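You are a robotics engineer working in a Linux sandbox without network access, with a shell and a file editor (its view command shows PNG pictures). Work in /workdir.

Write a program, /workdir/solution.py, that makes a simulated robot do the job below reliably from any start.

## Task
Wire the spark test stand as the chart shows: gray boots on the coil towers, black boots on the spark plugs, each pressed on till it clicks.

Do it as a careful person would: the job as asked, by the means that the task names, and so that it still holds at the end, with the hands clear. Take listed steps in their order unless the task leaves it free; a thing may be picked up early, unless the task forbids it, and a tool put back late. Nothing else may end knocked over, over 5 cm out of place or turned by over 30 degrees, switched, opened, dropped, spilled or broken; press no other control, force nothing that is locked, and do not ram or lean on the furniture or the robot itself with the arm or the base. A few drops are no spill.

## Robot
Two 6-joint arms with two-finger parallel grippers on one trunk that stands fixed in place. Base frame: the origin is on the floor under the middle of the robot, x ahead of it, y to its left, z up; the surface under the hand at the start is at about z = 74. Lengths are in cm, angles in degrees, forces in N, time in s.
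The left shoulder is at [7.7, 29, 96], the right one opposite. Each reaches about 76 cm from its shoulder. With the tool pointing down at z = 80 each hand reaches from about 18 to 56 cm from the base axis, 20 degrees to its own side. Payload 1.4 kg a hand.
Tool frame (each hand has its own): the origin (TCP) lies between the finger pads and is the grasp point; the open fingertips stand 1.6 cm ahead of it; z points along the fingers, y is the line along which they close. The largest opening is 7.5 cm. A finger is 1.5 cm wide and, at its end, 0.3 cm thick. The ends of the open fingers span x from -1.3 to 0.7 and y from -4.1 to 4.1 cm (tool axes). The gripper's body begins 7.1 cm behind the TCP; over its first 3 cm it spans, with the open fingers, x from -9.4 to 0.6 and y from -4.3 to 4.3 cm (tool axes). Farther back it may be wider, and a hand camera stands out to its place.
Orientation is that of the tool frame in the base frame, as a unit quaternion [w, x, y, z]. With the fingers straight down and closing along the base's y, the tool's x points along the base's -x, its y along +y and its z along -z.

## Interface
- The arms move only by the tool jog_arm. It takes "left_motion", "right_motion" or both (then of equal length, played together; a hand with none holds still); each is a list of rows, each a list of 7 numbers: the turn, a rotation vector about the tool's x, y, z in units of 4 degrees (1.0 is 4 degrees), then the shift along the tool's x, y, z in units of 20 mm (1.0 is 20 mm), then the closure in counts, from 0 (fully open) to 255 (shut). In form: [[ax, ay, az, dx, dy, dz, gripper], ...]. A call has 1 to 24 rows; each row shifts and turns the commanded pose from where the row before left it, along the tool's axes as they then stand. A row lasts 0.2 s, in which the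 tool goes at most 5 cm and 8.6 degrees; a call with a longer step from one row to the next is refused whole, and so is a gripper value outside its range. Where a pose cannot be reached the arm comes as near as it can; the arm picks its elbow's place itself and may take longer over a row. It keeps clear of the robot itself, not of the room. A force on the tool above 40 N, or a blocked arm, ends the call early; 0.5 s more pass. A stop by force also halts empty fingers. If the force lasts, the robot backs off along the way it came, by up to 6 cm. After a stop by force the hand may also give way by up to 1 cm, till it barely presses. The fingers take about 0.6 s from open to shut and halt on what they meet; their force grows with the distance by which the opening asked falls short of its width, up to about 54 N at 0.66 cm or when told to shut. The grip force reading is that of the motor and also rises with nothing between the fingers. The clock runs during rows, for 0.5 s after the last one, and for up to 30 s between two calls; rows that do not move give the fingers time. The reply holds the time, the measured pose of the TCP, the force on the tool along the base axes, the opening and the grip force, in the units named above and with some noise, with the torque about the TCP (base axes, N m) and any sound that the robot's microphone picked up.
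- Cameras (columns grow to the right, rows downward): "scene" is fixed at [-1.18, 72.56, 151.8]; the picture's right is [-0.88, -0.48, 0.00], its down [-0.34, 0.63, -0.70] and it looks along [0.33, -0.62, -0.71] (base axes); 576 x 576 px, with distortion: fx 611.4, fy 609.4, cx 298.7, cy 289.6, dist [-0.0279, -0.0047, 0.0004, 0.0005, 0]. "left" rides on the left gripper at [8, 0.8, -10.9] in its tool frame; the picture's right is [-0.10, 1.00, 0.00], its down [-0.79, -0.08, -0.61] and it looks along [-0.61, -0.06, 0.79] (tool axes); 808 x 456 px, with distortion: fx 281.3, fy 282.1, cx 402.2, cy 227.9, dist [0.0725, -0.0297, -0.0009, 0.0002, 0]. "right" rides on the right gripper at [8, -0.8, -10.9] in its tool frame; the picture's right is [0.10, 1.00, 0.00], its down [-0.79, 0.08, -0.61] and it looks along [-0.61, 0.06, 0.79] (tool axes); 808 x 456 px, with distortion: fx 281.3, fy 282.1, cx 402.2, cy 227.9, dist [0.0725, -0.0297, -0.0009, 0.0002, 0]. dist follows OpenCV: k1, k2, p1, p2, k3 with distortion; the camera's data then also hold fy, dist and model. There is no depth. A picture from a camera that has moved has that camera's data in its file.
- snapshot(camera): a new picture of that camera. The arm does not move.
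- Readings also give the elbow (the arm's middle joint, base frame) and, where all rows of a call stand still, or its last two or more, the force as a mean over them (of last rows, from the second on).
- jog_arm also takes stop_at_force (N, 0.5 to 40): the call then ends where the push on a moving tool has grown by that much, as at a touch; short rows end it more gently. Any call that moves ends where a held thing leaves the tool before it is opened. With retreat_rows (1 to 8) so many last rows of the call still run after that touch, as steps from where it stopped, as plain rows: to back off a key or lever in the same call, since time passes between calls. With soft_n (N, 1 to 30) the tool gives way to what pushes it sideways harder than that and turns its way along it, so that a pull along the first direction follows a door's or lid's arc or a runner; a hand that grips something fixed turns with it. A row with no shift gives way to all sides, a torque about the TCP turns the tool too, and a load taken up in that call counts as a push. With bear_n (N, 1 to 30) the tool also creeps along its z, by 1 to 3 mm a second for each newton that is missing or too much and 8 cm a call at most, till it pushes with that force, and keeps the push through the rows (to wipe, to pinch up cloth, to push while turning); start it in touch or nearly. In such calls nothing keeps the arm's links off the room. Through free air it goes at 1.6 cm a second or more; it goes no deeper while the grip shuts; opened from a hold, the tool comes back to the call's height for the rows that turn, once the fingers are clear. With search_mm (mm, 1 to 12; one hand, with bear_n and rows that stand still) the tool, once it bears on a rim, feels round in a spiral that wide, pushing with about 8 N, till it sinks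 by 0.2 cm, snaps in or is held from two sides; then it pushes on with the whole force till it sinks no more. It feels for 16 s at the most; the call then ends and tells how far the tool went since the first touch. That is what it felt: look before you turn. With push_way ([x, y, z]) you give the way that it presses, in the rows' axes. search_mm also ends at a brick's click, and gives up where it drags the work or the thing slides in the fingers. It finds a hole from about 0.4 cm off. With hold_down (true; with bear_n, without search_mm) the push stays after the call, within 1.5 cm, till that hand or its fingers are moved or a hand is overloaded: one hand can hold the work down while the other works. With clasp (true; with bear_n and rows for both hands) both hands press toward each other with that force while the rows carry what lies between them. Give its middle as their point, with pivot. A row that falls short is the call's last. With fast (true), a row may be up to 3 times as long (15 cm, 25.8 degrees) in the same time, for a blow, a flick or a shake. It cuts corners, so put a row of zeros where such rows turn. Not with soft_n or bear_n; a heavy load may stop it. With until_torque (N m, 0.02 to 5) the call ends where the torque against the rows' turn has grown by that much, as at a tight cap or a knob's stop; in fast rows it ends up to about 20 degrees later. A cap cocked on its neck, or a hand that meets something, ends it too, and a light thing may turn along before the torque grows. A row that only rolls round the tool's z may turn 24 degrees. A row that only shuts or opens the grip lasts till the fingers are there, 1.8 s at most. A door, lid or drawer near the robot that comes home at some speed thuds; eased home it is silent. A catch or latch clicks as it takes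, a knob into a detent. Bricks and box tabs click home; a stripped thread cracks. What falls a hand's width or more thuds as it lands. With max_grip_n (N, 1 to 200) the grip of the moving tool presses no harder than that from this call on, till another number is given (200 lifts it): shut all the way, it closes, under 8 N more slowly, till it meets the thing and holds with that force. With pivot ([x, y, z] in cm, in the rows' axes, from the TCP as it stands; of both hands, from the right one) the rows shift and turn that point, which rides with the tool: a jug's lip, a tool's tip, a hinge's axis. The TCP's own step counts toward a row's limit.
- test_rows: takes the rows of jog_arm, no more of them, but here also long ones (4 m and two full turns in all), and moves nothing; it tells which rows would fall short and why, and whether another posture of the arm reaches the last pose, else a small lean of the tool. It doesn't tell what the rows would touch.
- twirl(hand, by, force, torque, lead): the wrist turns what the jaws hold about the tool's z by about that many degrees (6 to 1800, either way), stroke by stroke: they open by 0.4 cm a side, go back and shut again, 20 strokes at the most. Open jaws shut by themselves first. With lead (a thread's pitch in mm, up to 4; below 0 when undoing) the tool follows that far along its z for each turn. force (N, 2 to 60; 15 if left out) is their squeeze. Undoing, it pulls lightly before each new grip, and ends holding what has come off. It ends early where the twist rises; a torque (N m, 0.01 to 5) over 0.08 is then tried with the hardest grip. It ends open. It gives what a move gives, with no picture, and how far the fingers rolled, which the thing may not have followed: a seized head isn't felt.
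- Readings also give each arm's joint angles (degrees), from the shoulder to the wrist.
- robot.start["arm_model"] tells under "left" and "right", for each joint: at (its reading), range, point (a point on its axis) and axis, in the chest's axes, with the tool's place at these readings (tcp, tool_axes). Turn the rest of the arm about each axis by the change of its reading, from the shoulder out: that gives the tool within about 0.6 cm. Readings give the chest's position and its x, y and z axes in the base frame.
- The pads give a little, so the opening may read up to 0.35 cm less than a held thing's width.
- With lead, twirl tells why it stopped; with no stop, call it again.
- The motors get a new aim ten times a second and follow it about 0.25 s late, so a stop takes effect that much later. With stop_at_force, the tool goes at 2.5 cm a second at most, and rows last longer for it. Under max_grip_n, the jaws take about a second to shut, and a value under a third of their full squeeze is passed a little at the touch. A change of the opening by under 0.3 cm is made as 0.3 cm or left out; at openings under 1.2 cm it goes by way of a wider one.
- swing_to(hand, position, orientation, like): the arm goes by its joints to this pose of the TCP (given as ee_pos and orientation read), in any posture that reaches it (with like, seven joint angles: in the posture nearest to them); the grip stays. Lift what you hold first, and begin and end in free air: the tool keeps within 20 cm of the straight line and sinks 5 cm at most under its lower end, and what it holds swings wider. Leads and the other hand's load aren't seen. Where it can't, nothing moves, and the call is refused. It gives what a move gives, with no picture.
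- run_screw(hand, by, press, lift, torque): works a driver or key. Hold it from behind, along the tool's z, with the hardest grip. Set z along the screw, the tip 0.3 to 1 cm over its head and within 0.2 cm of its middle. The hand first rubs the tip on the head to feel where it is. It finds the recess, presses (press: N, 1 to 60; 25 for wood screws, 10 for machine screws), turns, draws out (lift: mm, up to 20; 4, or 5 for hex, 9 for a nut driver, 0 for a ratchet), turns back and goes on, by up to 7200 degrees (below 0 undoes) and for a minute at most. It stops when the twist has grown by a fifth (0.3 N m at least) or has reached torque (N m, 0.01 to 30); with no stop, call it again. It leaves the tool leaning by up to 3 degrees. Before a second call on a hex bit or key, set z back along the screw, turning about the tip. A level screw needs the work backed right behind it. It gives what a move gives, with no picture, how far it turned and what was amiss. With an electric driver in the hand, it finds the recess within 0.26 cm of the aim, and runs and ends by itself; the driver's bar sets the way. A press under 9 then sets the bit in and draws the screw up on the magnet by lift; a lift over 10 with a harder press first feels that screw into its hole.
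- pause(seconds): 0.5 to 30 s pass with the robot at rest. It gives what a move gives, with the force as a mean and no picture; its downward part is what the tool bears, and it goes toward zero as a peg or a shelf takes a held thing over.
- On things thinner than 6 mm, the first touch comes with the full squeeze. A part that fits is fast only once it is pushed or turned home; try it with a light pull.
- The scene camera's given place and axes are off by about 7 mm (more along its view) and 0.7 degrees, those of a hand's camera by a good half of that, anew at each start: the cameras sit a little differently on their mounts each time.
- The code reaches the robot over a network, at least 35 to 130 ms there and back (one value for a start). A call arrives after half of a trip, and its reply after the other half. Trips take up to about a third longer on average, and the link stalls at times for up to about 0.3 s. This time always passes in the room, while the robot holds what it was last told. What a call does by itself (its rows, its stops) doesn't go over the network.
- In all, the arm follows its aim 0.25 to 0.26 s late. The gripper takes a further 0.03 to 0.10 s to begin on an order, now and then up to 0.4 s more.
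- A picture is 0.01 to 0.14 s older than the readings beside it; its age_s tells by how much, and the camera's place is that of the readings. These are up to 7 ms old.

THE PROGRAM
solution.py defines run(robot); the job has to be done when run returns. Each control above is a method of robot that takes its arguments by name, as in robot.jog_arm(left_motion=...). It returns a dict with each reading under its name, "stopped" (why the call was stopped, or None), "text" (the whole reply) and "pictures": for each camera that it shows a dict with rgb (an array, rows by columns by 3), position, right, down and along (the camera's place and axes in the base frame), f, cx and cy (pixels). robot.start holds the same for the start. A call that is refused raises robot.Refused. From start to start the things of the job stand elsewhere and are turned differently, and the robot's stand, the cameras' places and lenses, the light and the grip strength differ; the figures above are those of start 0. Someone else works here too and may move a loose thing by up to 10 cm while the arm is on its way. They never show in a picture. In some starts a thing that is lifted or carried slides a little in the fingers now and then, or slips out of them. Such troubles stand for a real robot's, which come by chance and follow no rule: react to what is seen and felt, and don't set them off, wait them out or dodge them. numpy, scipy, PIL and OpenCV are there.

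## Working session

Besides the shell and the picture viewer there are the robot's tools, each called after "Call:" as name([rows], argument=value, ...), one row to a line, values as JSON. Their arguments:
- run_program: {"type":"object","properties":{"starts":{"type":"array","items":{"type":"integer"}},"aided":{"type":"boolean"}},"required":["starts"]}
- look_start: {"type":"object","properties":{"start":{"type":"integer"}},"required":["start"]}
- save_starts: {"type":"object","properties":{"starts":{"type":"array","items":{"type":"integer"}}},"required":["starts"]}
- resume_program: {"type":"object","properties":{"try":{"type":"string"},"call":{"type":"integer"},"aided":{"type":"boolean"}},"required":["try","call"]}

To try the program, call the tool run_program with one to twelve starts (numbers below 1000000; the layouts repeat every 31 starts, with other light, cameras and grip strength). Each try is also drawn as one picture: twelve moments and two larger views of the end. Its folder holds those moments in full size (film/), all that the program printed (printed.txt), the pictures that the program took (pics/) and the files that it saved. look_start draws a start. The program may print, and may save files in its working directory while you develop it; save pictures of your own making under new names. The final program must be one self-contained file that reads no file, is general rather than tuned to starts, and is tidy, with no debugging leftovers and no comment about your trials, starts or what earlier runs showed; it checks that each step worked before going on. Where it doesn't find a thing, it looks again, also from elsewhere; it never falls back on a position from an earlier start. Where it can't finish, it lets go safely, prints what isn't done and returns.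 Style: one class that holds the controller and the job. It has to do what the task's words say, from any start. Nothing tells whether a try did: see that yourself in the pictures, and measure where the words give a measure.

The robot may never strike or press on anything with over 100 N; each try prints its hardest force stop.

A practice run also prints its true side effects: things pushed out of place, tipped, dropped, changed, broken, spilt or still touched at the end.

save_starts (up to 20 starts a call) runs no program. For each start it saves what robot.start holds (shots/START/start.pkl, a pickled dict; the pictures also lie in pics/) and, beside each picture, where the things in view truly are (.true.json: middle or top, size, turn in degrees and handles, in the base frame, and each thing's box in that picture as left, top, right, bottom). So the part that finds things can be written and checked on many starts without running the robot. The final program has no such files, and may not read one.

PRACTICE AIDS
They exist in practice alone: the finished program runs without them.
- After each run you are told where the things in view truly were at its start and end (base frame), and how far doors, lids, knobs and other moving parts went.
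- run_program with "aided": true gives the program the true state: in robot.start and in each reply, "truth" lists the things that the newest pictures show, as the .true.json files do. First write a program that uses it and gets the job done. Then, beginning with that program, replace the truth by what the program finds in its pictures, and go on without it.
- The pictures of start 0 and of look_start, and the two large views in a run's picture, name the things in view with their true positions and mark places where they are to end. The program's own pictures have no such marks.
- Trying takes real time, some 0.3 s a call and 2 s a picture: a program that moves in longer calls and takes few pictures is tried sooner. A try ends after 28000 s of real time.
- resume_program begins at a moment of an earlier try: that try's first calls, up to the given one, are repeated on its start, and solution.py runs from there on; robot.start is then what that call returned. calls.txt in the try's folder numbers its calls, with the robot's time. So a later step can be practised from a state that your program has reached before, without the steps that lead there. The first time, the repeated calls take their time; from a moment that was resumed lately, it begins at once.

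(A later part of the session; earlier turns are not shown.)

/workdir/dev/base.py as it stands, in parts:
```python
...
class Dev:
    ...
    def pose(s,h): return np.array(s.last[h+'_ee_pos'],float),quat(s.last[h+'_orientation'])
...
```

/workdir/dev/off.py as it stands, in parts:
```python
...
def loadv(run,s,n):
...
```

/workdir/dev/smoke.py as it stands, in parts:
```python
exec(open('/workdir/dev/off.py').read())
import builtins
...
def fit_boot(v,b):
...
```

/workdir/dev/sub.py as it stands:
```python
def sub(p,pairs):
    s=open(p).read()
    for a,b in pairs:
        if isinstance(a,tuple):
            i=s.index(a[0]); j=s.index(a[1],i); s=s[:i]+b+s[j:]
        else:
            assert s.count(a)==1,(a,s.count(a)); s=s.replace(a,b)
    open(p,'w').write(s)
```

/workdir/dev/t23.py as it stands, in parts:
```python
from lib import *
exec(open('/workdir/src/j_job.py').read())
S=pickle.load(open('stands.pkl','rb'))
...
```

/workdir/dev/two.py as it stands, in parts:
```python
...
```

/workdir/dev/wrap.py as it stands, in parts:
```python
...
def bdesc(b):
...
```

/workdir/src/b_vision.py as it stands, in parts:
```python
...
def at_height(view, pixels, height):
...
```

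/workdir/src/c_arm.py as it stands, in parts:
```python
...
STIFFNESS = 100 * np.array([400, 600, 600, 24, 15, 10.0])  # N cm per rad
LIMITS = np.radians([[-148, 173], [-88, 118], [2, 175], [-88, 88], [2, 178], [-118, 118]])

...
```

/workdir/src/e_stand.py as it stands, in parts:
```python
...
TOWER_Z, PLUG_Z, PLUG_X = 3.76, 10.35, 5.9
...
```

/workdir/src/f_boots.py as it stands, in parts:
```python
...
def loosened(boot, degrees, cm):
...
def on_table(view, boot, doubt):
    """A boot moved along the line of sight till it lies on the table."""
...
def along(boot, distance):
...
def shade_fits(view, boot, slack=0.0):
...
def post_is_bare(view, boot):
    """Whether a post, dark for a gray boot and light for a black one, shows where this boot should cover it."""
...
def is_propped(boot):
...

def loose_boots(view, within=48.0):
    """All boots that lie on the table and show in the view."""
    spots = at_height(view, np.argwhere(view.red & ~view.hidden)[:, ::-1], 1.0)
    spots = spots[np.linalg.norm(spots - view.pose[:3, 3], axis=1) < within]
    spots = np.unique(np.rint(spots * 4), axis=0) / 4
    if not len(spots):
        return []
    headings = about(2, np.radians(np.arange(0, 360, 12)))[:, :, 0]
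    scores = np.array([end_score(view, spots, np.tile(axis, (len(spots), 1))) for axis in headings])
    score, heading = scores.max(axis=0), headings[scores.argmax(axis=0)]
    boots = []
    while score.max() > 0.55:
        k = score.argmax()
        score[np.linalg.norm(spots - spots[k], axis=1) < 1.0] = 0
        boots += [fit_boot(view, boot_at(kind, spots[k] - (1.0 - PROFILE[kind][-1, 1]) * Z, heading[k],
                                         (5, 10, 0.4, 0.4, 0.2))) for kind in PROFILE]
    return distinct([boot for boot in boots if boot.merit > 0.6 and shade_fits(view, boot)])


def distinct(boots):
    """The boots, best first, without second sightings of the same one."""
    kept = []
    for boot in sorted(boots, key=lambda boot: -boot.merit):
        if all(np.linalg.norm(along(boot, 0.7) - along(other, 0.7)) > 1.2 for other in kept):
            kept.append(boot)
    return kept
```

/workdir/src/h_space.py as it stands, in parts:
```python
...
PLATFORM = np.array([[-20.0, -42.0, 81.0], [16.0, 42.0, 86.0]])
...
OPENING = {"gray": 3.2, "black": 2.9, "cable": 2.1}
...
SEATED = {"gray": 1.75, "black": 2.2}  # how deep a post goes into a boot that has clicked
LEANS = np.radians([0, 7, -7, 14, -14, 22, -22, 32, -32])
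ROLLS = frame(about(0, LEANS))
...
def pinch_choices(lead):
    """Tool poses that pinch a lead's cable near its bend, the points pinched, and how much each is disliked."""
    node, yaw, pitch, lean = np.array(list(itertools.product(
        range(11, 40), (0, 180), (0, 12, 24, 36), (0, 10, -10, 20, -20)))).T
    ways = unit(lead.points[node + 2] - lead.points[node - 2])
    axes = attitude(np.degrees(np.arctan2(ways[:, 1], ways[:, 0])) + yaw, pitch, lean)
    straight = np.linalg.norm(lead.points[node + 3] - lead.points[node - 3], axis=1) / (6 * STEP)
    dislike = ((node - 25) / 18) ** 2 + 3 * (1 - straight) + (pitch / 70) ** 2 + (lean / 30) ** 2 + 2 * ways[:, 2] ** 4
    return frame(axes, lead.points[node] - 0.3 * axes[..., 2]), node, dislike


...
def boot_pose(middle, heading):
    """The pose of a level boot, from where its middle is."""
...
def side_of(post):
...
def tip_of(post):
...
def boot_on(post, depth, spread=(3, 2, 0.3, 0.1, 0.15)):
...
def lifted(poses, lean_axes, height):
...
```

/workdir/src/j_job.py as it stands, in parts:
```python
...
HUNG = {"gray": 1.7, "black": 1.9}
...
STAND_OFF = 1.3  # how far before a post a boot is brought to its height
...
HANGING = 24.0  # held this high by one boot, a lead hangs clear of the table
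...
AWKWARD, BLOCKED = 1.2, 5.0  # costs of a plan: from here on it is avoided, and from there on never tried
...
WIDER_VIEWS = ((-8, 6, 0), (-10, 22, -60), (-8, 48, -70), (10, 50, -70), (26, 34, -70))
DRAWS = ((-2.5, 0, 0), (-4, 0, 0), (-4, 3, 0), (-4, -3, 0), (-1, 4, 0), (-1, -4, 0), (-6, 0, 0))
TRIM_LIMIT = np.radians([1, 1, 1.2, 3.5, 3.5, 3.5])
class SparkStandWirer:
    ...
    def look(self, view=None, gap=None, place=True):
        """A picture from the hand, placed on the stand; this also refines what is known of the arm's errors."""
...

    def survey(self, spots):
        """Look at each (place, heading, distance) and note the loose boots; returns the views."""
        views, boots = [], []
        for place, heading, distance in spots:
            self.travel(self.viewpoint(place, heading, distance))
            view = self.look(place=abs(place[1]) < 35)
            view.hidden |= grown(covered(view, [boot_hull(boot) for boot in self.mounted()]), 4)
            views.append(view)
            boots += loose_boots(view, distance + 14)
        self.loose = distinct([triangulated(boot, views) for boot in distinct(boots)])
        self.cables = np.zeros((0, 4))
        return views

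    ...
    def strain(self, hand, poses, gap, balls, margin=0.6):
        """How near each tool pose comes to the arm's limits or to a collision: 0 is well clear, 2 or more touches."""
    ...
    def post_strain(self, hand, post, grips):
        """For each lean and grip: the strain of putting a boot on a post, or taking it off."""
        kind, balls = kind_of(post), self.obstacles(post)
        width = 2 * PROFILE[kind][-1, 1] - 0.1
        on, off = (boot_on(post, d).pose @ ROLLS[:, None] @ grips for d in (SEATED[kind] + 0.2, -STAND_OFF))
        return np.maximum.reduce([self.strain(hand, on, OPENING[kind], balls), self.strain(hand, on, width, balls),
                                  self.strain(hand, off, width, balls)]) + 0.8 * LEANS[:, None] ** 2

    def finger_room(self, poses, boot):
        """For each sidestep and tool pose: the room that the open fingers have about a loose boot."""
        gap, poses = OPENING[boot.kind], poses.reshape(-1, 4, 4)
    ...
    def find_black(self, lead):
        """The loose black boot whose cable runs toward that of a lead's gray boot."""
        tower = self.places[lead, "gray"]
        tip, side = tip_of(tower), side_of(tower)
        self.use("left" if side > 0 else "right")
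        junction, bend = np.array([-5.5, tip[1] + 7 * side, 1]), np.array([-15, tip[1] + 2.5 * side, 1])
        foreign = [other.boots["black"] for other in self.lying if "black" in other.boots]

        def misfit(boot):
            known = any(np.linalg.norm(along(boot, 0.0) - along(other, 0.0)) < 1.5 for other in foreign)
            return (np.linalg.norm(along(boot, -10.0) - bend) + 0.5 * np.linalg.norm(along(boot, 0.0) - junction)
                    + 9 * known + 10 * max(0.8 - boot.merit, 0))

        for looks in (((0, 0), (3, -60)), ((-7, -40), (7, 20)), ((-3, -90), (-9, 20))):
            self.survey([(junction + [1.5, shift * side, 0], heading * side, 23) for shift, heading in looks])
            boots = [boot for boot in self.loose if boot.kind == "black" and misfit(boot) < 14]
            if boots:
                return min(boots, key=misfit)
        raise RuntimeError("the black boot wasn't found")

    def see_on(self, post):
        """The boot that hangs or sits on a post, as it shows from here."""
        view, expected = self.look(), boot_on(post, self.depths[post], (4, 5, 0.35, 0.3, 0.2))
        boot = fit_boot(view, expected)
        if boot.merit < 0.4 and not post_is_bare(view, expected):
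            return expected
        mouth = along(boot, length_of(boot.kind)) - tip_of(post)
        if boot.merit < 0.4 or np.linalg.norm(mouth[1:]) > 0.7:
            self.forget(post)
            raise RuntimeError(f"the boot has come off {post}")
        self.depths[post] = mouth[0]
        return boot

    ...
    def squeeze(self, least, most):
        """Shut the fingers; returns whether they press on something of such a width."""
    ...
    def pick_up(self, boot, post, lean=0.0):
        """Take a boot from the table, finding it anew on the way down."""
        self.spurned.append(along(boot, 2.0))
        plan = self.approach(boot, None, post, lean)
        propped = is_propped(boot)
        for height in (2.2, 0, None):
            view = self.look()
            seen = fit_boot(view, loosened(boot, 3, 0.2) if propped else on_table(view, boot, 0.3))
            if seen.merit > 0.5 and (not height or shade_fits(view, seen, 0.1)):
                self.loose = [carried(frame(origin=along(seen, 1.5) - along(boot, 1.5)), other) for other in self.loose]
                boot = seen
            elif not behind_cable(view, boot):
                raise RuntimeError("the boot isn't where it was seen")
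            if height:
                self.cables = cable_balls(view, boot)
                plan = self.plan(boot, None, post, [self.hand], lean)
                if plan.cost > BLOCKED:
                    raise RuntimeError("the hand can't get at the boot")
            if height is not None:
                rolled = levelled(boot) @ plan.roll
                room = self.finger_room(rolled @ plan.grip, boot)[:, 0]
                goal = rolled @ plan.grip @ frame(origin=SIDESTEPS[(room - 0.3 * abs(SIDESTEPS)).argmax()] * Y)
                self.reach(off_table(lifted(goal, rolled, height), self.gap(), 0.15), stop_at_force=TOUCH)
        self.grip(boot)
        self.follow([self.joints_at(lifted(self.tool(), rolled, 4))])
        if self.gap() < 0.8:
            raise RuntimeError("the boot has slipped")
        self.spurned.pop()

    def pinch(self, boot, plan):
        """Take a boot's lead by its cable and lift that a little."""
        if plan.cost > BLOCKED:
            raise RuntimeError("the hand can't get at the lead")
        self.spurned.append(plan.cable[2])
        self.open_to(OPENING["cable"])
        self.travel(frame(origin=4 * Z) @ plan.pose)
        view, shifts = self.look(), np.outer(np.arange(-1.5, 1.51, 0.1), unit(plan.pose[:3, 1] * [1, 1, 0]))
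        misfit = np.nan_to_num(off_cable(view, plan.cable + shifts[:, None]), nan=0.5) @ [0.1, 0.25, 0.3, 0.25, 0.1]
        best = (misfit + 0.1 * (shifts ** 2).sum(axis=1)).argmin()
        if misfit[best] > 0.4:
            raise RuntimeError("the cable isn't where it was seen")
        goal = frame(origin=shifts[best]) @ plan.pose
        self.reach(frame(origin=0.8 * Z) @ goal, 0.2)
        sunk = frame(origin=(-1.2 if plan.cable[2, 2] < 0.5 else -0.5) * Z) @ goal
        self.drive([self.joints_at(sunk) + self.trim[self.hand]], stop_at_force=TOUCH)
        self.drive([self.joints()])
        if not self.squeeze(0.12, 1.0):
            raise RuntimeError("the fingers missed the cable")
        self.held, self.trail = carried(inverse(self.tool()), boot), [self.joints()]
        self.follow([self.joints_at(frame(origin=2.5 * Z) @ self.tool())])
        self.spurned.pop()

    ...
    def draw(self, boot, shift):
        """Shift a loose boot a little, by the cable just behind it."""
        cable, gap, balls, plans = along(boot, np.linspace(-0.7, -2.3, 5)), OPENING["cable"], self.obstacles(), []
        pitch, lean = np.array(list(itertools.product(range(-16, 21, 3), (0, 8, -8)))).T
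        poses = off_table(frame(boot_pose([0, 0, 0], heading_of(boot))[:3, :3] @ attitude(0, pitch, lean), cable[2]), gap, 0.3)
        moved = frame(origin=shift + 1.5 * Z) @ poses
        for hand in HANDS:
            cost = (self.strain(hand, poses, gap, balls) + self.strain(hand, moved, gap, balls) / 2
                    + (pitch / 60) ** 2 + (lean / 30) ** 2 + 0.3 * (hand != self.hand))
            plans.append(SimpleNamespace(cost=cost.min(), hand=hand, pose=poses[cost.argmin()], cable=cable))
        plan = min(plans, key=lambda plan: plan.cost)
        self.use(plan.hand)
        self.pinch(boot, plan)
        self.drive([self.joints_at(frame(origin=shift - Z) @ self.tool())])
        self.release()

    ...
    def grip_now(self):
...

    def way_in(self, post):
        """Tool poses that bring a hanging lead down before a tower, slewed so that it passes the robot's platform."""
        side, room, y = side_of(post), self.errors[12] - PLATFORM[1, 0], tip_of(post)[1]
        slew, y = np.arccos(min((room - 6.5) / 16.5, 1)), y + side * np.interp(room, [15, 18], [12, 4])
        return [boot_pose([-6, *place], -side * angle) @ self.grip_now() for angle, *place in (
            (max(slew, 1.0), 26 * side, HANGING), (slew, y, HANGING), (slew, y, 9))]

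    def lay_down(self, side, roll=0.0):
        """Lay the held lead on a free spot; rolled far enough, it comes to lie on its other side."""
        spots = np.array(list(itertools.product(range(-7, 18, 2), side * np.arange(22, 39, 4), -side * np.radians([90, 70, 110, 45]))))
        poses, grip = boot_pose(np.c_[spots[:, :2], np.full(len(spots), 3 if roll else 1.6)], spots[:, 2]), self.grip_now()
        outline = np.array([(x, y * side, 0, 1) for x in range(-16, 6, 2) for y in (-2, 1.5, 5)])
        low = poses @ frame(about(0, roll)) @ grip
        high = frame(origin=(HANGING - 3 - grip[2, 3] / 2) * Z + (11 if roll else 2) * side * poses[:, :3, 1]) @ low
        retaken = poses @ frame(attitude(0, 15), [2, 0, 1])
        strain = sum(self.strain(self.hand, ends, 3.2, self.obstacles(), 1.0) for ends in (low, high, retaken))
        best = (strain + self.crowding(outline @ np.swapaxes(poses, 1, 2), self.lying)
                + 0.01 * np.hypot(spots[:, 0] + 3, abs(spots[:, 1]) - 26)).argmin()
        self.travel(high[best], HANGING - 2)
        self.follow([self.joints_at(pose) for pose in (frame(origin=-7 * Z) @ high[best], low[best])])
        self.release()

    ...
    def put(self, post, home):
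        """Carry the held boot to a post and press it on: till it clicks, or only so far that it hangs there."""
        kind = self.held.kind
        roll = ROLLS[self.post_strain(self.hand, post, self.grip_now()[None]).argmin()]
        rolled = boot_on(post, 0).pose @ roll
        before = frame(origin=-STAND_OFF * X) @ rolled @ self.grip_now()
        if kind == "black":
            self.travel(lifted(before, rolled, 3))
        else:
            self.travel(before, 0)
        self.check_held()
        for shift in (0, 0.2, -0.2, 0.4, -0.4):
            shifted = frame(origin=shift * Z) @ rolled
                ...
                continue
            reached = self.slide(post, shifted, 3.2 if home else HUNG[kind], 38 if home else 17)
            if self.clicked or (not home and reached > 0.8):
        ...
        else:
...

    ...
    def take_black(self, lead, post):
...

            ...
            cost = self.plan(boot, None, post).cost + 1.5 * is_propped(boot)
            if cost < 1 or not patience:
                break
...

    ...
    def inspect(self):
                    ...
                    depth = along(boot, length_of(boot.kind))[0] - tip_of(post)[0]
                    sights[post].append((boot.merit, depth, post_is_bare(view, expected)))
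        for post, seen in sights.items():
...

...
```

```bash
cd /workdir && cp -r src old/src_v26 && cat > /tmp/e.py <<'E'
import sys; sys.path.insert(0,'/workdir/dev')
from sub import sub
sub('src/c_arm.py',[("[-88, 88], [2, 178]","[-88, 85], [2, 178]")])
sub('src/h_space.py',[("(0, 12, 24, 36), (0, 10, -10, 20, -20)))).T","(0, 12, 24, 36), (0, 5, -5, 10, -10)))).T")])
sub('src/f_boots.py',[
(("def loose_boots(view, within=48.0):","    spots = spots[np.linalg.norm(spots - view.pose"),
'''def loose_boots(view, within, height=1.0):
    """All boots that lie about level at a height and show in the view."""
    spots = at_height(view, np.argwhere(view.red & ~view.hidden)[:, ::-1], height)
'''),
("def distinct(boots):",'''def found_again(view, boot):
    """A loose boot as a view from nearby shows it, also if it is some way from where it was thought to be; or None."""
    seen = fit_boot(view, loosened(boot, 3, 0.2) if is_propped(boot) else on_table(view, boot, 0.3))
    if seen.merit > 0.5 and shade_fits(view, seen, 0.1):
        return seen
    alike = [other for other in loose_boots(view, 30) if other.kind == boot.kind and other.merit > 0.8
             and other.pose[:3, 0] @ boot.pose[:3, 0] > 0.95 and np.linalg.norm(along(other, 0.0) - along(boot, 0.0)) < 3.5]
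    return alike[0] if len(alike) == 1 else None


def distinct(boots):''')])
sub('src/j_job.py',[
('''    def survey(self, spots):
        """Look at each (place, heading, distance) and note the loose boots; returns the views."""''',
'''    def survey(self, spots, heights=(1.0,)):
        """Look at each (place, heading, distance) and note the loose boots at these heights; returns the views."""'''),
("boots += loose_boots(view, distance + 14)","boots += [boot for height in heights for boot in loose_boots(view, distance + 14, height)]"),
('''        on, off = (boot_on(post, d).pose @ ROLLS[:, None] @ grips for d in (SEATED[kind] + 0.2, -STAND_OFF))
        return np.maximum.reduce([self.strain(hand, on, OPENING[kind], balls), self.strain(hand, on, width, balls),
                                  self.strain(hand, off, width, balls)]) + 0.8 * LEANS[:, None] ** 2
''','''        on, off = (boot_on(post, d).pose @ ROLLS[:, None] @ grips for d in (SEATED[kind] + 0.2, -STAND_OFF))
        above = lifted(on, ROLLS[:, None], 5)
        return 0.8 * LEANS[:, None] ** 2 + np.maximum.reduce([
            self.strain(hand, on, OPENING[kind], balls), self.strain(hand, on, width, balls),
            self.strain(hand, off, width, balls), self.strain(hand, above, width, balls[:0]) / 2])
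'''),
('''        for looks in (((0, 0), (3, -60)), ((-7, -40), (7, 20)), ((-3, -90), (-9, 20))):
            self.survey([(junction + [1.5, shift * side, 0], heading * side, 23) for shift, heading in looks])
''','''        for looks, heights in BLACK_VIEWS:
            self.survey([(junction + [1.5, shift * side, 0], heading * side, 23) for shift, heading in looks], heights)
'''),
("DRAWS = (","""BLACK_VIEWS = ((((0, 0), (3, -60)), (1,)), (((-7, -40), (7, 20)), (1, 3.5, 6)),  # shifts and headings; heights
               (((-3, -90), (-9, 20)), (1, 3.5, 6)))
DRAWS = ("""),
('''        if boot.merit < 0.4 and not post_is_bare(view, expected):
            return expected
''','''        if boot.merit < 0.4 and not view.share:
            raise RuntimeError("the stand can't be made out")
        if boot.merit < 0.4 and not post_is_bare(view, expected):
            return expected
'''),
("sights[post].append((boot.merit, depth, post_is_bare(view, expected)))","sights[post].append((boot.merit, depth, view.share > 0 and post_is_bare(view, expected)))"),
('''        propped = is_propped(boot)
        for height in (2.2, 0, None):
            view = self.look()
            seen = fit_boot(view, loosened(boot, 3, 0.2) if propped else on_table(view, boot, 0.3))
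            if seen.merit > 0.5 and (not height or shade_fits(view, seen, 0.1)):
''','''        propped = is_propped(boot)
        for height in (2.2, 0, None):
            view = self.look()
            seen = fit_boot(view, loosened(boot, 3, 0.2) if propped else on_table(view, boot, 0.3))
            if height and not (seen.merit > 0.5 and shade_fits(view, seen, 0.1)):
                seen = look_alike(view, boot)
            if seen and seen.merit > 0.5:
'''),
("if not self.squeeze(0.12, 1.0):","if not self.squeeze(0.12, 1.3):"),
("along(boot, np.linspace(-0.7, -2.3, 5))","along(boot, np.linspace(-1.4, -3.0, 5))"),
("3.2 if home else HUNG[kind], 38 if home else 17)","3.2 if home else HUNG[kind], 48 if home else 17)"),
("if cost < 1 or not patience:","if cost < AWKWARD or not patience:"),
(("    def way_in(self, post):","    def lay_down("),'''    def way_in(self, post):
        """Tool poses that bring a hanging lead down before a tower, slewed till it can pass under the robot's platform."""
        side, room, y = side_of(post), self.errors[12] - PLATFORM[1, 0], tip_of(post)[1]
        slew, aside = np.arccos(min((room - 6.5) / 16.5, 1)), side * np.interp(room, [15, 18], [12, 4])
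        return [boot_pose([-6, *place], -side * angle) @ self.grip_now() for angle, *place in (
            (max(slew, 1.0), 26 * side, HANGING), (slew, y + aside, HANGING), (slew, y + aside, 9),
            (slew, y + aside / 2, TOWER_Z))]

'''),
])
s=open('src/f_boots.py').read()
a=s.index("def found_again"); b=s.index("def distinct")
s=s[:a]+'''def look_alike(view, boot):
    """The one loose boot in the view that lies much like this one, some way off; or None."""
    alike = [other for other in loose_boots(view, 30) if other.kind == boot.kind and other.merit > 0.8
             and other.pose[:3, 0] @ boot.pose[:3, 0] > 0.95 and np.linalg.norm(along(other, 0.0) - along(boot, 0.0)) < 3.5]
    return alike[0] if len(alike) == 1 else None


'''+s[b:]
open('src/f_boots.py','w').write(s)
E
python /tmp/e.py && grep -n "loose_boots(" src/*.py dev/*.py | cut -c1-120 | head -20; grep -n "def ball_clearance" -A6 src/h_space.py | head -8; ./mk.sh 4 && python dev/smoke.py 23 12 8 31 2>&1 | tail -5 | cut -c1-200
cd dev; cat > t1.py <<'E'
exec(open('/workdir/dev/off.py').read())
for n in (115,120):
    v,d=loadv(26,43,n); b=d['fits'][-1][1]; a=look_alike(v,b); print(bdesc(b), a and bdesc(a))
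E
python t1.py
```

```text
src/f_boots.py:226:def loose_boots(view, within, height=1.0):
src/f_boots.py:247:    alike = [other for other in loose_boots(view, 30) if other.kind == boot.kind and other.merit > 0.
src/j_job.py:235:            boots += [boot for height in heights for boot in loose_boots(view, distance + 14, height)]
dev/t14.py:11:            t=time.time(); B=loose_boots(v); print(s,h,it['k'],round(time.time()-t,2),[(b.kind[0],b.pose[:
dev/t19.py:16:        v=placed(o); t=time.time(); B=loose_boots(v); T=truth(o['s'],o['stand']); line=''
dev/t20.py:7:            v=placed(o); G+=[(i,b.kind,b.pose) for b in loose_boots(v,27) if b.merit>.95]
dev/t25.py:7:    if not os.path.exists(f): pickle.dump([[carried(inverse(v.pose),b).__dict__|dict(merit=b.merit) for b i
53:def ball_clearance(poses, gap, balls):
54-    """For each tool pose, about how far the hand stays from the nearest ball."""
55-    middle = poses[:, :3, 3].mean(axis=0)
56-    balls = balls[np.linalg.norm(balls[:, :3] - middle, axis=1) < 19 + np.abs(poses[:, :3, 3] - middle).max()]
57-    if not len(balls):
58-        return np.full(len(poses), 9.0)
59-    local = ((balls[None, :, :3] - poses[:, None, :3, 3]) @ poses[:, :3, :3]).astype(np.float32)
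    # LAY (1, 1.3)
    # NOTE c0 look 0 None
== op 3 inspect look 1
    # INSPECT 
[('A', 'A'), ('A', '3'), ('B', 'B'), ('B', '2'), ('C', 'C'), ('C', '1'), ('D', 'D'), ('D', '6'), ('E', 'E'), ('E', '4'), ('F', 'F'), ('F', '7'), ('G', 'G'), ('G', '8'), ('H', 'H'), ('H', '5')]
g[ 19.96 -33.54   1.02] yaw99 up3 m0.00 g[ 17.25 -34.69   1.  ] yaw91 up0 m0.85
g[ 20.   -33.51   1.02] yaw99 up3 m0.00 g[ 18.01 -34.17   1.  ] yaw96 up1 m0.94
```

Call:
run_program(starts=[115,118,34,47])

```text
start 115: the program ran to its end; ended at 315 s after 198 calls; force stops 0; side effects: none; picture: runs/027_start115/film.png
truly, at the start (base frame, cm): red ignition lead middle [27.7, 16.6, 75.1]; gray boot middle [23.1, 7.7, 75.0], turned 147.0 degrees; black boot middle [27.4, 6.1, 74.8], turned 162.0 degrees; red ignition lead middle [29.7, -30.5, 74.5]; gray boot middle [22.6, -23.3, 75.0], turned 48.0 degrees; black boot middle [26.0, -20.5, 74.9], turned 129.0 degrees; red ignition lead middle [30.7, 30.8, 74.5]; gray boot middle [31.5, 20.8, 75.0], turned -164.0 degrees; black boot middle [35.8, 21.6, 74.9], turned 53.0 degrees; red ignition lead middle [37.7, -41.4, 74.5]; gray boot middle [32.2, -32.9, 75.1], turned -106.0 degrees; black boot middle [35.0, -31.3, 74.9], turned -157.0 degrees; red ignition lead middle [46.8, 23.1, 74.5]; gray boot middle [45.7, 13.0, 75.0], turned 32.0 degrees; black boot middle [49.9, 13.1, 74.9], turned 8.0 degrees; red ignition lead middle [50.1, -45.1, 74.9]
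truly, at the end (base frame, cm): red ignition lead middle [36.1, 42.7, 74.7]; gray boot middle [38.6, 32.6, 75.1], turned 89.0 degrees; black boot middle [41.7, 34.9, 74.9], turned 87.0 degrees; red ignition lead middle [29.7, -30.5, 74.5]; gray boot middle [22.6, -23.3, 75.0], turned 48.0 degrees; black boot middle [26.0, -20.5, 74.9], turned 129.0 degrees; red ignition lead middle [19.8, -3.5, 75.5]; gray boot middle [30.8, -4.0, 77.8], turned 174.0 degrees; black boot middle [28.2, 1.7, 74.9], turned 96.0 degrees; red ignition lead middle [37.7, -41.4, 74.5]; gray boot middle [32.2, -32.9, 75.1], turned -106.0 degrees; black boot middle [35.0, -31.3, 74.9], turned -157.0 degrees; red ignition lead middle [46.8, 23.1, 74.5]; gray boot middle [45.7, 13.0, 75.0], turned 32.0 degrees; black boot middle [49.9, 13.1, 74.9], turned 8.0 degrees; red ignition lead middle [50.1, -45.1, 74.9]
move D 3: the boot has come off 3
move D 3: the hand can't get at the lead
op 4 t 315.1 real 670 1 on

start 118: the program ran to its end; ended at 307 s after 210 calls; force stops 0; side effects: none; picture: runs/027_start118/film.png
truly, at the start (base frame, cm): red ignition lead middle [27.2, 39.2, 74.6]; gray boot middle [24.1, 28.7, 75.0], turned 178.0 degrees; black boot middle [33.7, 30.0, 75.0], turned -76.0 degrees; red ignition lead middle [22.2, -30.1, 74.5]; gray boot middle [21.2, -20.0, 75.0], turned 10.0 degrees; black boot middle [25.6, -20.1, 74.9], turned 18.0 degrees; red ignition lead middle [48.8, 20.7, 74.8]; gray boot middle [45.3, 11.9, 75.1], turned 155.0 degrees; black boot middle [49.7, 10.9, 74.9], turned 172.0 degrees; red ignition lead middle [30.5, -36.2, 74.5]; gray boot middle [32.5, -26.2, 75.0], turned -6.0 degrees; black boot middle [36.7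, -27.5, 74.9], turned 1.0 degrees; red ignition lead middle [30.6, 32.7, 74.5]; gray boot middle [35.2, 22.9, 75.0], turned 47.0 degrees; black boot middle [41.9, 30.8, 74.9], turned -118.0 degrees; red ignition lead middle [46.3, -27.6, 74.5]
truly, at the end (base frame, cm): red ignition lead middle [23.9, 5.0, 81.1]; gray boot middle [30.8, 1.0, 77.8], turned 178.0 degrees; black boot middle [36.0, 5.0, 84.3], turned 98.0 degrees; red ignition lead middle [24.6, -0.7, 82.8]; gray boot middle [30.8, -3.0, 77.8], turned -97.0 degrees; black boot middle [36.7, 1.0, 84.4], turned 90.0 degrees; red ignition lead middle [48.8, 20.7, 74.8]; gray boot middle [45.3, 11.9, 75.1], turned 155.0 degrees; red ignition lead middle [30.5, -36.2, 74.5]; gray boot middle [32.5, -26.2, 75.0], turned -6.0 degrees; black boot middle [36.7, -27.5, 74.9], turned 1.0 degrees; red ignition lead middle [30.6, 32.7, 74.5]; gray boot middle [35.2, 22.9, 75.0], turned 48.0 degrees; black boot middle [41.9, 30.8, 74.9], turned -116.0 degrees; red ignition lead middle [46.3, -27.6, 74.5]; red ignition lead middle [57.5, 36.3, 74.5]
op 4 t 306.7 real 528 4 on

start 34: the program ran to its end; ended at 362 s after 241 calls; force stops 0; side effects: none; picture: runs/027_start34/film.png
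truly, at the start (base frame, cm): red ignition lead middle [22.9, 21.6, 74.5]; gray boot middle [18.2, 12.7, 75.0], turned 11.0 degrees; black boot middle [22.3, 11.0, 74.9], turned 163.0 degrees; red ignition lead middle [32.1, -48.2, 74.5]; gray boot middle [24.2, -42.1, 75.0], turned 44.0 degrees; black boot middle [27.5, -38.5, 74.9], turned 55.0 degrees; red ignition lead middle [26.6, 12.2, 74.5]; gray boot middle [24.8, 2.1, 75.1], turned 51.0 degrees; black boot middle [29.3, 2.2, 74.9], turned 136.0 degrees; red ignition lead middle [41.6, -43.1, 74.9]; gray boot middle [36.2, -35.1, 75.0], turned -140.0 degrees; black boot middle [37.8, -33.6, 74.9], turned -144.0 degrees; red ignition lead middle [54.5, 17.3, 74.5]; gray boot middle [49.7, 8.4, 75.0], turned 46.0 degrees; black boot middle [53.9, 6.7, 74.9], turned -10.0 degrees; red ignition lead middle [51.3, -39.2, 74.5]
truly, at the end (base frame, cm): red ignition lead middle [22.9, 21.6, 74.5]; gray boot middle [18.2, 12.7, 75.0], turned 14.0 degrees; black boot middle [22.3, 11.0, 74.9], turned -12.0 degrees; red ignition lead middle [32.1, -48.2, 74.5]; gray boot middle [24.2, -42.1, 75.0], turned 44.0 degrees; black boot middle [27.5, -38.5, 74.9], turned 55.0 degrees; red ignition lead middle [24.3, -4.2, 81.1]; gray boot middle [30.8, -9.0, 77.8], turned -165.0 degrees; black boot middle [36.0, -5.0, 84.4], turned 93.0 degrees; red ignition lead middle [41.6, -43.1, 74.9]; gray boot middle [36.2, -35.1, 75.0], turned -140.0 degrees; black boot middle [37.8, -33.6, 74.9], turned -144.0 degrees; red ignition lead middle [54.5, 17.3, 74.5]; gray boot middle [49.7, 8.4, 75.0], turned 46.0 degrees; black boot middle [53.9, 6.7, 74.9], turned -10.0 degrees; red ignition lead middle [24.6, -10.6, 82.7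]
op 4 t 362.4 real 604 4 on

start 47: the program ran to its end; ended at 479 s after 286 calls; force stops 0; side effects: none; picture: runs/027_start47/film.png
truly, at the start (base frame, cm): red ignition lead middle [27.8, 46.6, 74.5]; gray boot middle [21.0, 39.2, 75.1], turned 2.0 degrees; black boot middle [22.8, 37.7, 74.9], turned -41.0 degrees; red ignition lead middle [24.5, -31.1, 74.5]; gray boot middle [23.5, -21.0, 75.1], turned 124.0 degrees; black boot middle [28.0, -21.1, 74.9], turned 74.0 degrees; red ignition lead middle [37.1, 41.6, 74.9]; gray boot middle [37.1, 31.9, 75.0], turned -8.0 degrees; black boot middle [39.3, 31.8, 74.9], turned -4.0 degrees; red ignition lead middle [25.7, -18.5, 75.1]; gray boot middle [22.7, -9.1, 75.1], turned 94.0 degrees; black boot middle [27.1, -8.2, 74.9], turned 156.0 degrees; red ignition lead middle [46.4, 35.0, 74.5]; gray boot middle [47.5, 26.7, 75.0], turned 2.0 degrees; black boot middle [51.9, 25.8, 74.9], turned 154.0 degrees; red ignition lead middle [44.2, -22.9, 74.5]
truly, at the end (base frame, cm): red ignition lead middle [34.2, 49.2, 74.5]; gray boot middle [29.8, 40.0, 75.1], turned 19.0 degrees; black boot middle [32.1, 39.2, 74.9], turned -23.0 degrees; red ignition lead middle [24.5, -31.1, 74.5]; gray boot middle [23.5, -21.0, 75.0], turned 12.0 degrees; black boot middle [27.9, -21.1, 74.9], turned 16.0 degrees; red ignition lead middle [49.4, 56.1, 74.6]; gray boot middle [49.0, 45.9, 75.0], turned 21.0 degrees; black boot middle [55.1, 46.9, 75.2], turned -121.0 degrees; red ignition lead middle [24.7, 7.8, 82.1]; gray boot middle [30.8, 7.0, 77.8], turned 167.0 degrees; black boot middle [36.7, 11.0, 84.4], turned 89.0 degrees; red ignition lead middle [25.0, 9.9, 82.2];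 gray boot middle [30.8, 11.0, 77.8], turned -90.0 degrees; black boot middle [36.1, 15.0, 84.4], turned 96.0 degrees; red ignition lead middle [44.2, -22.9, 74.5]
op 4 t 479.1 real 809 4 on
```

```bash
cd /workdir; for s in 118 34 47; do echo S $s; python dev/lg.py 027 $s 0-3 - | grep -v "^==\|PINCH \|swing" | cut -c1-110; done; echo; python dev/lg.py 027 115 0-3 phsbvq | cut -c1-260 | grep -v "m0.00 ->"
```

```text
S 118
# LEAD look 8 g[-7.6 29.8 1.06] yaw-93 up-2 m1.04 wing 1 ends 2 others 3
# BLACK look 16 b[-3.02 8.5 0.83] yaw10 up0 m1.02
# DRAW b[-3.02 8.5 0.83] yaw10 up0 m1.02 (-4, 0, 0)
# BLACK look 19 b[-4.69 13.02 0.8] yaw38 up-1 m1.04
# LEAD look 29 g[-9.88 -19.02 1.29] yaw82 up2 m1.04 wing -1 ends 2 others 3
# BLACK look 37 b[-3.04 -8.13 0.92] yaw-11 up1 m1.03
# DRAW b[-3.04 -8.13 0.92] yaw-11 up1 m1.03 (-4, 0, 0)
# BLACK look 40 b[-4.58 -13.79 0.95] yaw-49 up-1 m0.77
S 34
# LEAD look 8 g[-6.73 12.97 0.93] yaw-84 up1 m1.04 wing 1 ends 2 others 3
# BLACK look 16 b[-2.99 7.01 0.99] yaw7 up-0 m1.04
# DRAW b[-2.99 7.01 0.99] yaw7 up-0 m1.04 (-4, 0, 0)
# BLACK look 19 b[-3 12.32 0.92] yaw32 up-1 m1.04
# DRAW b[-3 12.32 0.92] yaw32 up-1 m1.04 (-1, 4, 0)
# BLACK look 22 b[-4.41 16.06 0.95] yaw47 up-1 m1.04
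# LEAD look 32 g[17.64 -18.33 0.73] yaw93 up2 m1.04 wing -1 ends 2 others 4
# BLACK look 40 b[-3.04 -8.2 0.93] yaw-11 up-0 m1.02
# DRAW b[-3.04 -8.2 0.93] yaw-11 up-0 m1.02 (-6, 0, 0)
!! call 174 stopped in row 2 (right hand): the force on the tool changed by as much as was asked; the commande
# BLACK look 43 b[-3.36 -13.02 0.92] yaw-33 up-0 m1.04
# DRAW b[-3.36 -13.02 0.92] yaw-33 up-0 m1.04 (-1, -4, 0)
!! call 191 stopped in row 2 (right hand): the force on the tool changed by as much as was asked; the commande
# BLACK look 46 b[-3.9 -14.72 0.82] yaw-39 up-1 m1.04
S 47
# LEAD look 8 g[5.95 22.89 0.94] yaw-99 up0 m0.93 wing -1 ends 2 others 3
# PINCHPLAN cost 0.21 [7.42 36.87 1.93] y-76 l0 p-0
# LAY (1, 1.3)
# LEAD look 15 g[-10.32 30.17 1.14] yaw-120 up1 m1.04 wing 1 ends 2 others 3
# PINCHPLAN cost 0.62 [-3.13 42.22 1.66] y41 l0 p-0
# LEAD look 20 g[16.4 17.71 0.78] yaw-95 up1 m0.98 wing 1 ends 2 others 4
# PINCHPLAN cost 0.63 [14.49 30.09 1.66] y117 l0 p-0
# LAY (1, 0.0)
# LEAD look 27 g[-7.1 22.45 1.26] yaw-93 up-4 m1.04 wing 1 ends 2 others 4
# BLACK look 35 b[-4.68 9.78 0.98] yaw24 up-2 m1.04
# LEAD look 45 g[-8.72 -18.1 0.82] yaw96 up1 m1.03 wing -1 ends 2 others 3
# BLACK look 53 b[-3.05 -7.99 0.92] yaw-10 up-0 m1.04
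# DRAW b[-3.05 -7.99 0.92] yaw-10 up-0 m1.04 (-2.5, 0, 0)
# BLACK look 56 b[-3.08 -11.04 0.96] yaw-25 up-0 m1.04
# DRAW b[-3.08 -11.04 0.96] yaw-25 up-0 m1.04 (-2.5, 0, 0)
# BLACK look 59 b[-4.27 -12.45 0.91] yaw-33 up-1 m1.04

== op 0 D->D c10 t18 real 22
   plan g[14.29 19.02 0.94] yaw-85 up2 m1.04 -> left cost 5.01 grip [1.75 0.23 0.93] y-0 l-14 p9 cpu 0.3
   plan g[-8.3 13.55 0.92] yaw-103 up6 m1.04 -> left cost 0.00 grip [1.98 0 0.93] y-0 l0 p13 cpu 0.3
   plan g[28.51 32.61 0.49] yaw-55 up8 m1.02 -> left cost 3.54 grip [2.28 0 0.93] y-0 l0 p13 cpu 0.3
# LEAD look 8 g[-8.3 13.55 0.92] yaw-103 up6 m1.04 wing 1 ends 2 others 3
   plan g[-8.3 13.55 0.92] yaw-103 up6 m1.04 -> left cost 0.00 grip [1.98 0 0.93] y-0 l0 p13 cpu 0.3
   plan g[-8.3 13.55 0.92] yaw-103 up6 m1.04 -> left cost 0.00 grip [1.98 0 0.93] y-0 l0 p13 cpu 0.3
   plan g[-8.18 13.66 0.99] yaw-106 up6 m1.03 -> left cost 0.00 grip [1.98 0 0.93] y-0 l0 p13 cpu 0.1
   boot g[-8.1 13.6 0.96] yaw-104 up5 m1.04
   squeeze gap 1.25 57.8
   held moved 0.07 grip [1.87 -0 1.01] y0 l-0 p14 mouth [-1.48 2.24 3.79]
   held moved 0.01 grip [1.87 0 1.01] y0 l-0 p14 mouth [-0.77 1.99 3.81]
     slide D 3.2 -0.24/-2 0.25/2 0.49/4 0.62/0 0.71/7 0.79/6 0.92/7 1.32/4 1.43/11 1.47/10 1.54/7 1.63/11 1.72/12 1.90/16 SNAP 2.36/22 1.83/-1
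   seen D g[-0.4 2 3.75] yaw-0 up-1 m1.04 mouth [1.7 -0.01 -0.05]
== op 1 D->3 c55 t86 real 157
# BLACK look 16 b[-2.51 14.57 1.09] yaw38 up-18 m1.04
   plan b[-2.51 14.57 1.09] yaw38 up-18 m1.04 -> left cost 0.90 grip [2.14 0.21 0.83] y-0 l-14 p22 cpu 0.2
   plan b[-2.51 14.57 1.09] yaw38 up-18 m1.04 -> left cost 0.90 grip [2.14 0.21 0.83] y-0 l-14 p22 cpu 0.2
   plan b[-2.33 14.46 0.9] yaw39 up-18 m1.00 -> left cost 2.19 grip [1.92 0.22 0.87] y0 l-14 p17 cpu 0.3
   boot b[-2.18 14.57 0.89] yaw39 up-18 m0.98
   squeeze gap 1.67 56.9
   held moved 0.05 grip [1.91 0.08 0.79] y-1 l0 p17 mouth [5 6.09 13.66]
   held moved 0.02 grip [1.92 0.1 0.8] y-1 l0 p16 mouth [5.37 5.95 10.39]
     slide 3 1.9 -0.03/-4 0.26/5 0.62/3 0.85/3 0.99/3 1.04/-1 1.09/3 1.15/1 1.34/7 1.50/1 1.66/12 1.80/10 1.45/-2(0.2,-0.3)
   seen 3 b[5 6.06 10.55] yaw1 up2 m-1.32 mouth [1.69 0.13 0.3]
# NOTE c92 look 22 the boot has come off 3
== op 2 D->3 c95 t135 real 257
# BLACK look 28 b[2.5 6.67 6.51] yaw-10 up-0 m0.79
   plan b[2.5 6.67 6.51] yaw-10 up-0 m0.79 -> left cost 0.29 grip [2.78 0 1] y-0 l0 p1 cpu 0.3
# DRAW b[2.5 6.67 6.51] yaw-10 up-0 m0.79 (-6, 0, 0)
# PINCH look 29
   squeeze gap 0.58 57.0
# BLACK look 33 b[1.3 2.14 0.89] yaw-15 up-1 m0.74
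   plan b[1.3 2.14 0.89] yaw-15 up-1 m0.74 -> left cost 8.69 grip [1.63 0 0.66] y-0 l0 p38 cpu 0.4
# DRAW b[1.3 2.14 0.89] yaw-15 up-1 m0.74 (-4, -3, 0)
# PINCH look 34
# NOTE c128 look 33 the hand can't get at the lead
   seen D g[-0.39 1.98 3.73] yaw-1 up-1 m1.04 mouth [1.7 -0.04 -0.08]
   seen D g[-0.44 2 3.79] yaw-0 up-1 m1.04 mouth [1.66 -0 -0.01]
   boot g[-0.44 2 3.79] yaw-0 up-1 m1.04
   squeeze gap 1.99 56.2
     slide D -0.7 1.43/-3 1.32/1 1.26/-6 1.19/-9 1.13/-9 1.12/-7 1.07/-8 0.98/-12 0.65/-8
!! call 146 None ['heard: pop']
     -2.88/-3(0.7,-0.4) -2.70/-3(0.5,-0.4)
# LAY (1,)
== op 3 D->D c154 t252 real 543
   plan g[14.14 19 0.87] yaw-85 up2 m1.04 -> left cost 8.28 grip [1.98 0.22 0.9] y0 l-14 p13 cpu 0.3
   plan g[-0.03 26.68 0.75] yaw-73 up-0 m1.04 -> left cost 0.16 grip [1.75 0 0.96] y-0 l0 p9 cpu 0.3
   plan g[28.4 32.62 0.4] yaw-56 up8 m1.02 -> left cost 6.25 grip [2.28 0 0.93] y-0 l0 p13 cpu 0.3
   plan g[6.98 38.57 0.84] yaw-63 up5 m0.99 -> left cost 0.11 grip [1.75 0 0.96] y-0 l0 p9 cpu 0.3
# LEAD look 39 g[-0.03 26.68 0.75] yaw-73 up-0 m1.04 wing 1 ends 2 others 3
   plan g[-0.03 26.68 0.75] yaw-73 up-0 m1.04 -> left cost 0.16 grip [1.75 0 0.96] y-0 l0 p9 cpu 0.3
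   plan g[-0.03 26.68 0.75] yaw-73 up-0 m1.04 -> left cost 0.16 grip [1.75 0 0.96] y-0 l0 p9 cpu 0.3
   plan g[0.09 26.87 1.04] yaw-73 up-0 m1.04 -> left cost 0.00 grip [1.98 0 0.93] y-0 l0 p13 cpu 0.2
   boot g[0.04 26.97 1.05] yaw-73 up-1 m1.04
   squeeze gap 1.24 57.5
   held moved 0.23 grip [1.81 -0 0.87] y0 l-0 p13 mouth [-1.35 2.07 4]
   held moved 0.01 grip [1.81 -0 0.87] y0 l-0 p13 mouth [-0.76 1.87 3.74]
     slide D 3.2 -0.21/0 0.31/2 0.43/4 0.54/5 0.65/5 0.74/6 0.84/4 1.22/4 1.33/11 1.41/12 1.51/11 1.57/12 1.72/15 SNAP 2.18/18 1.69/-0
   seen D g[-0.5 2.04 4.17] yaw1 up7 m1.04 mouth [1.58 0.07 0.66]
```

```bash
cd /workdir/dev; python two.py m 4 27:115:12,15,16,19,20,21,22,28,30,31,32,33; cd ..; python dev/lg.py 027 115 0 f | cut -c1-120
```

```text
== op 0 D->D c10 t18 real 22
# LEAD look 8 g[-8.3 13.55 0.92] yaw-103 up6 m1.04 wing 1 ends 2 others 3
   follow c28 [-8.02 14.26 5.92] y-104 l0 p19 F [-0.4, -0.2, -1.6] gap 1.25
   follow c29 [-6.04 25.98 25.06] y-60 l-0 p14 F [0.3, -1.7, 0.6] gap 1.25
   follow c30 [-6.3 8.51 4.88] y-60 l-0 p13 F [-2.2, 3.8, 2.0] gap 1.25
   follow c31 [-3.67 2.05 4.96] y-0 l-0 p14 F [2.2, -1.9, 0.2] gap 1.85
```

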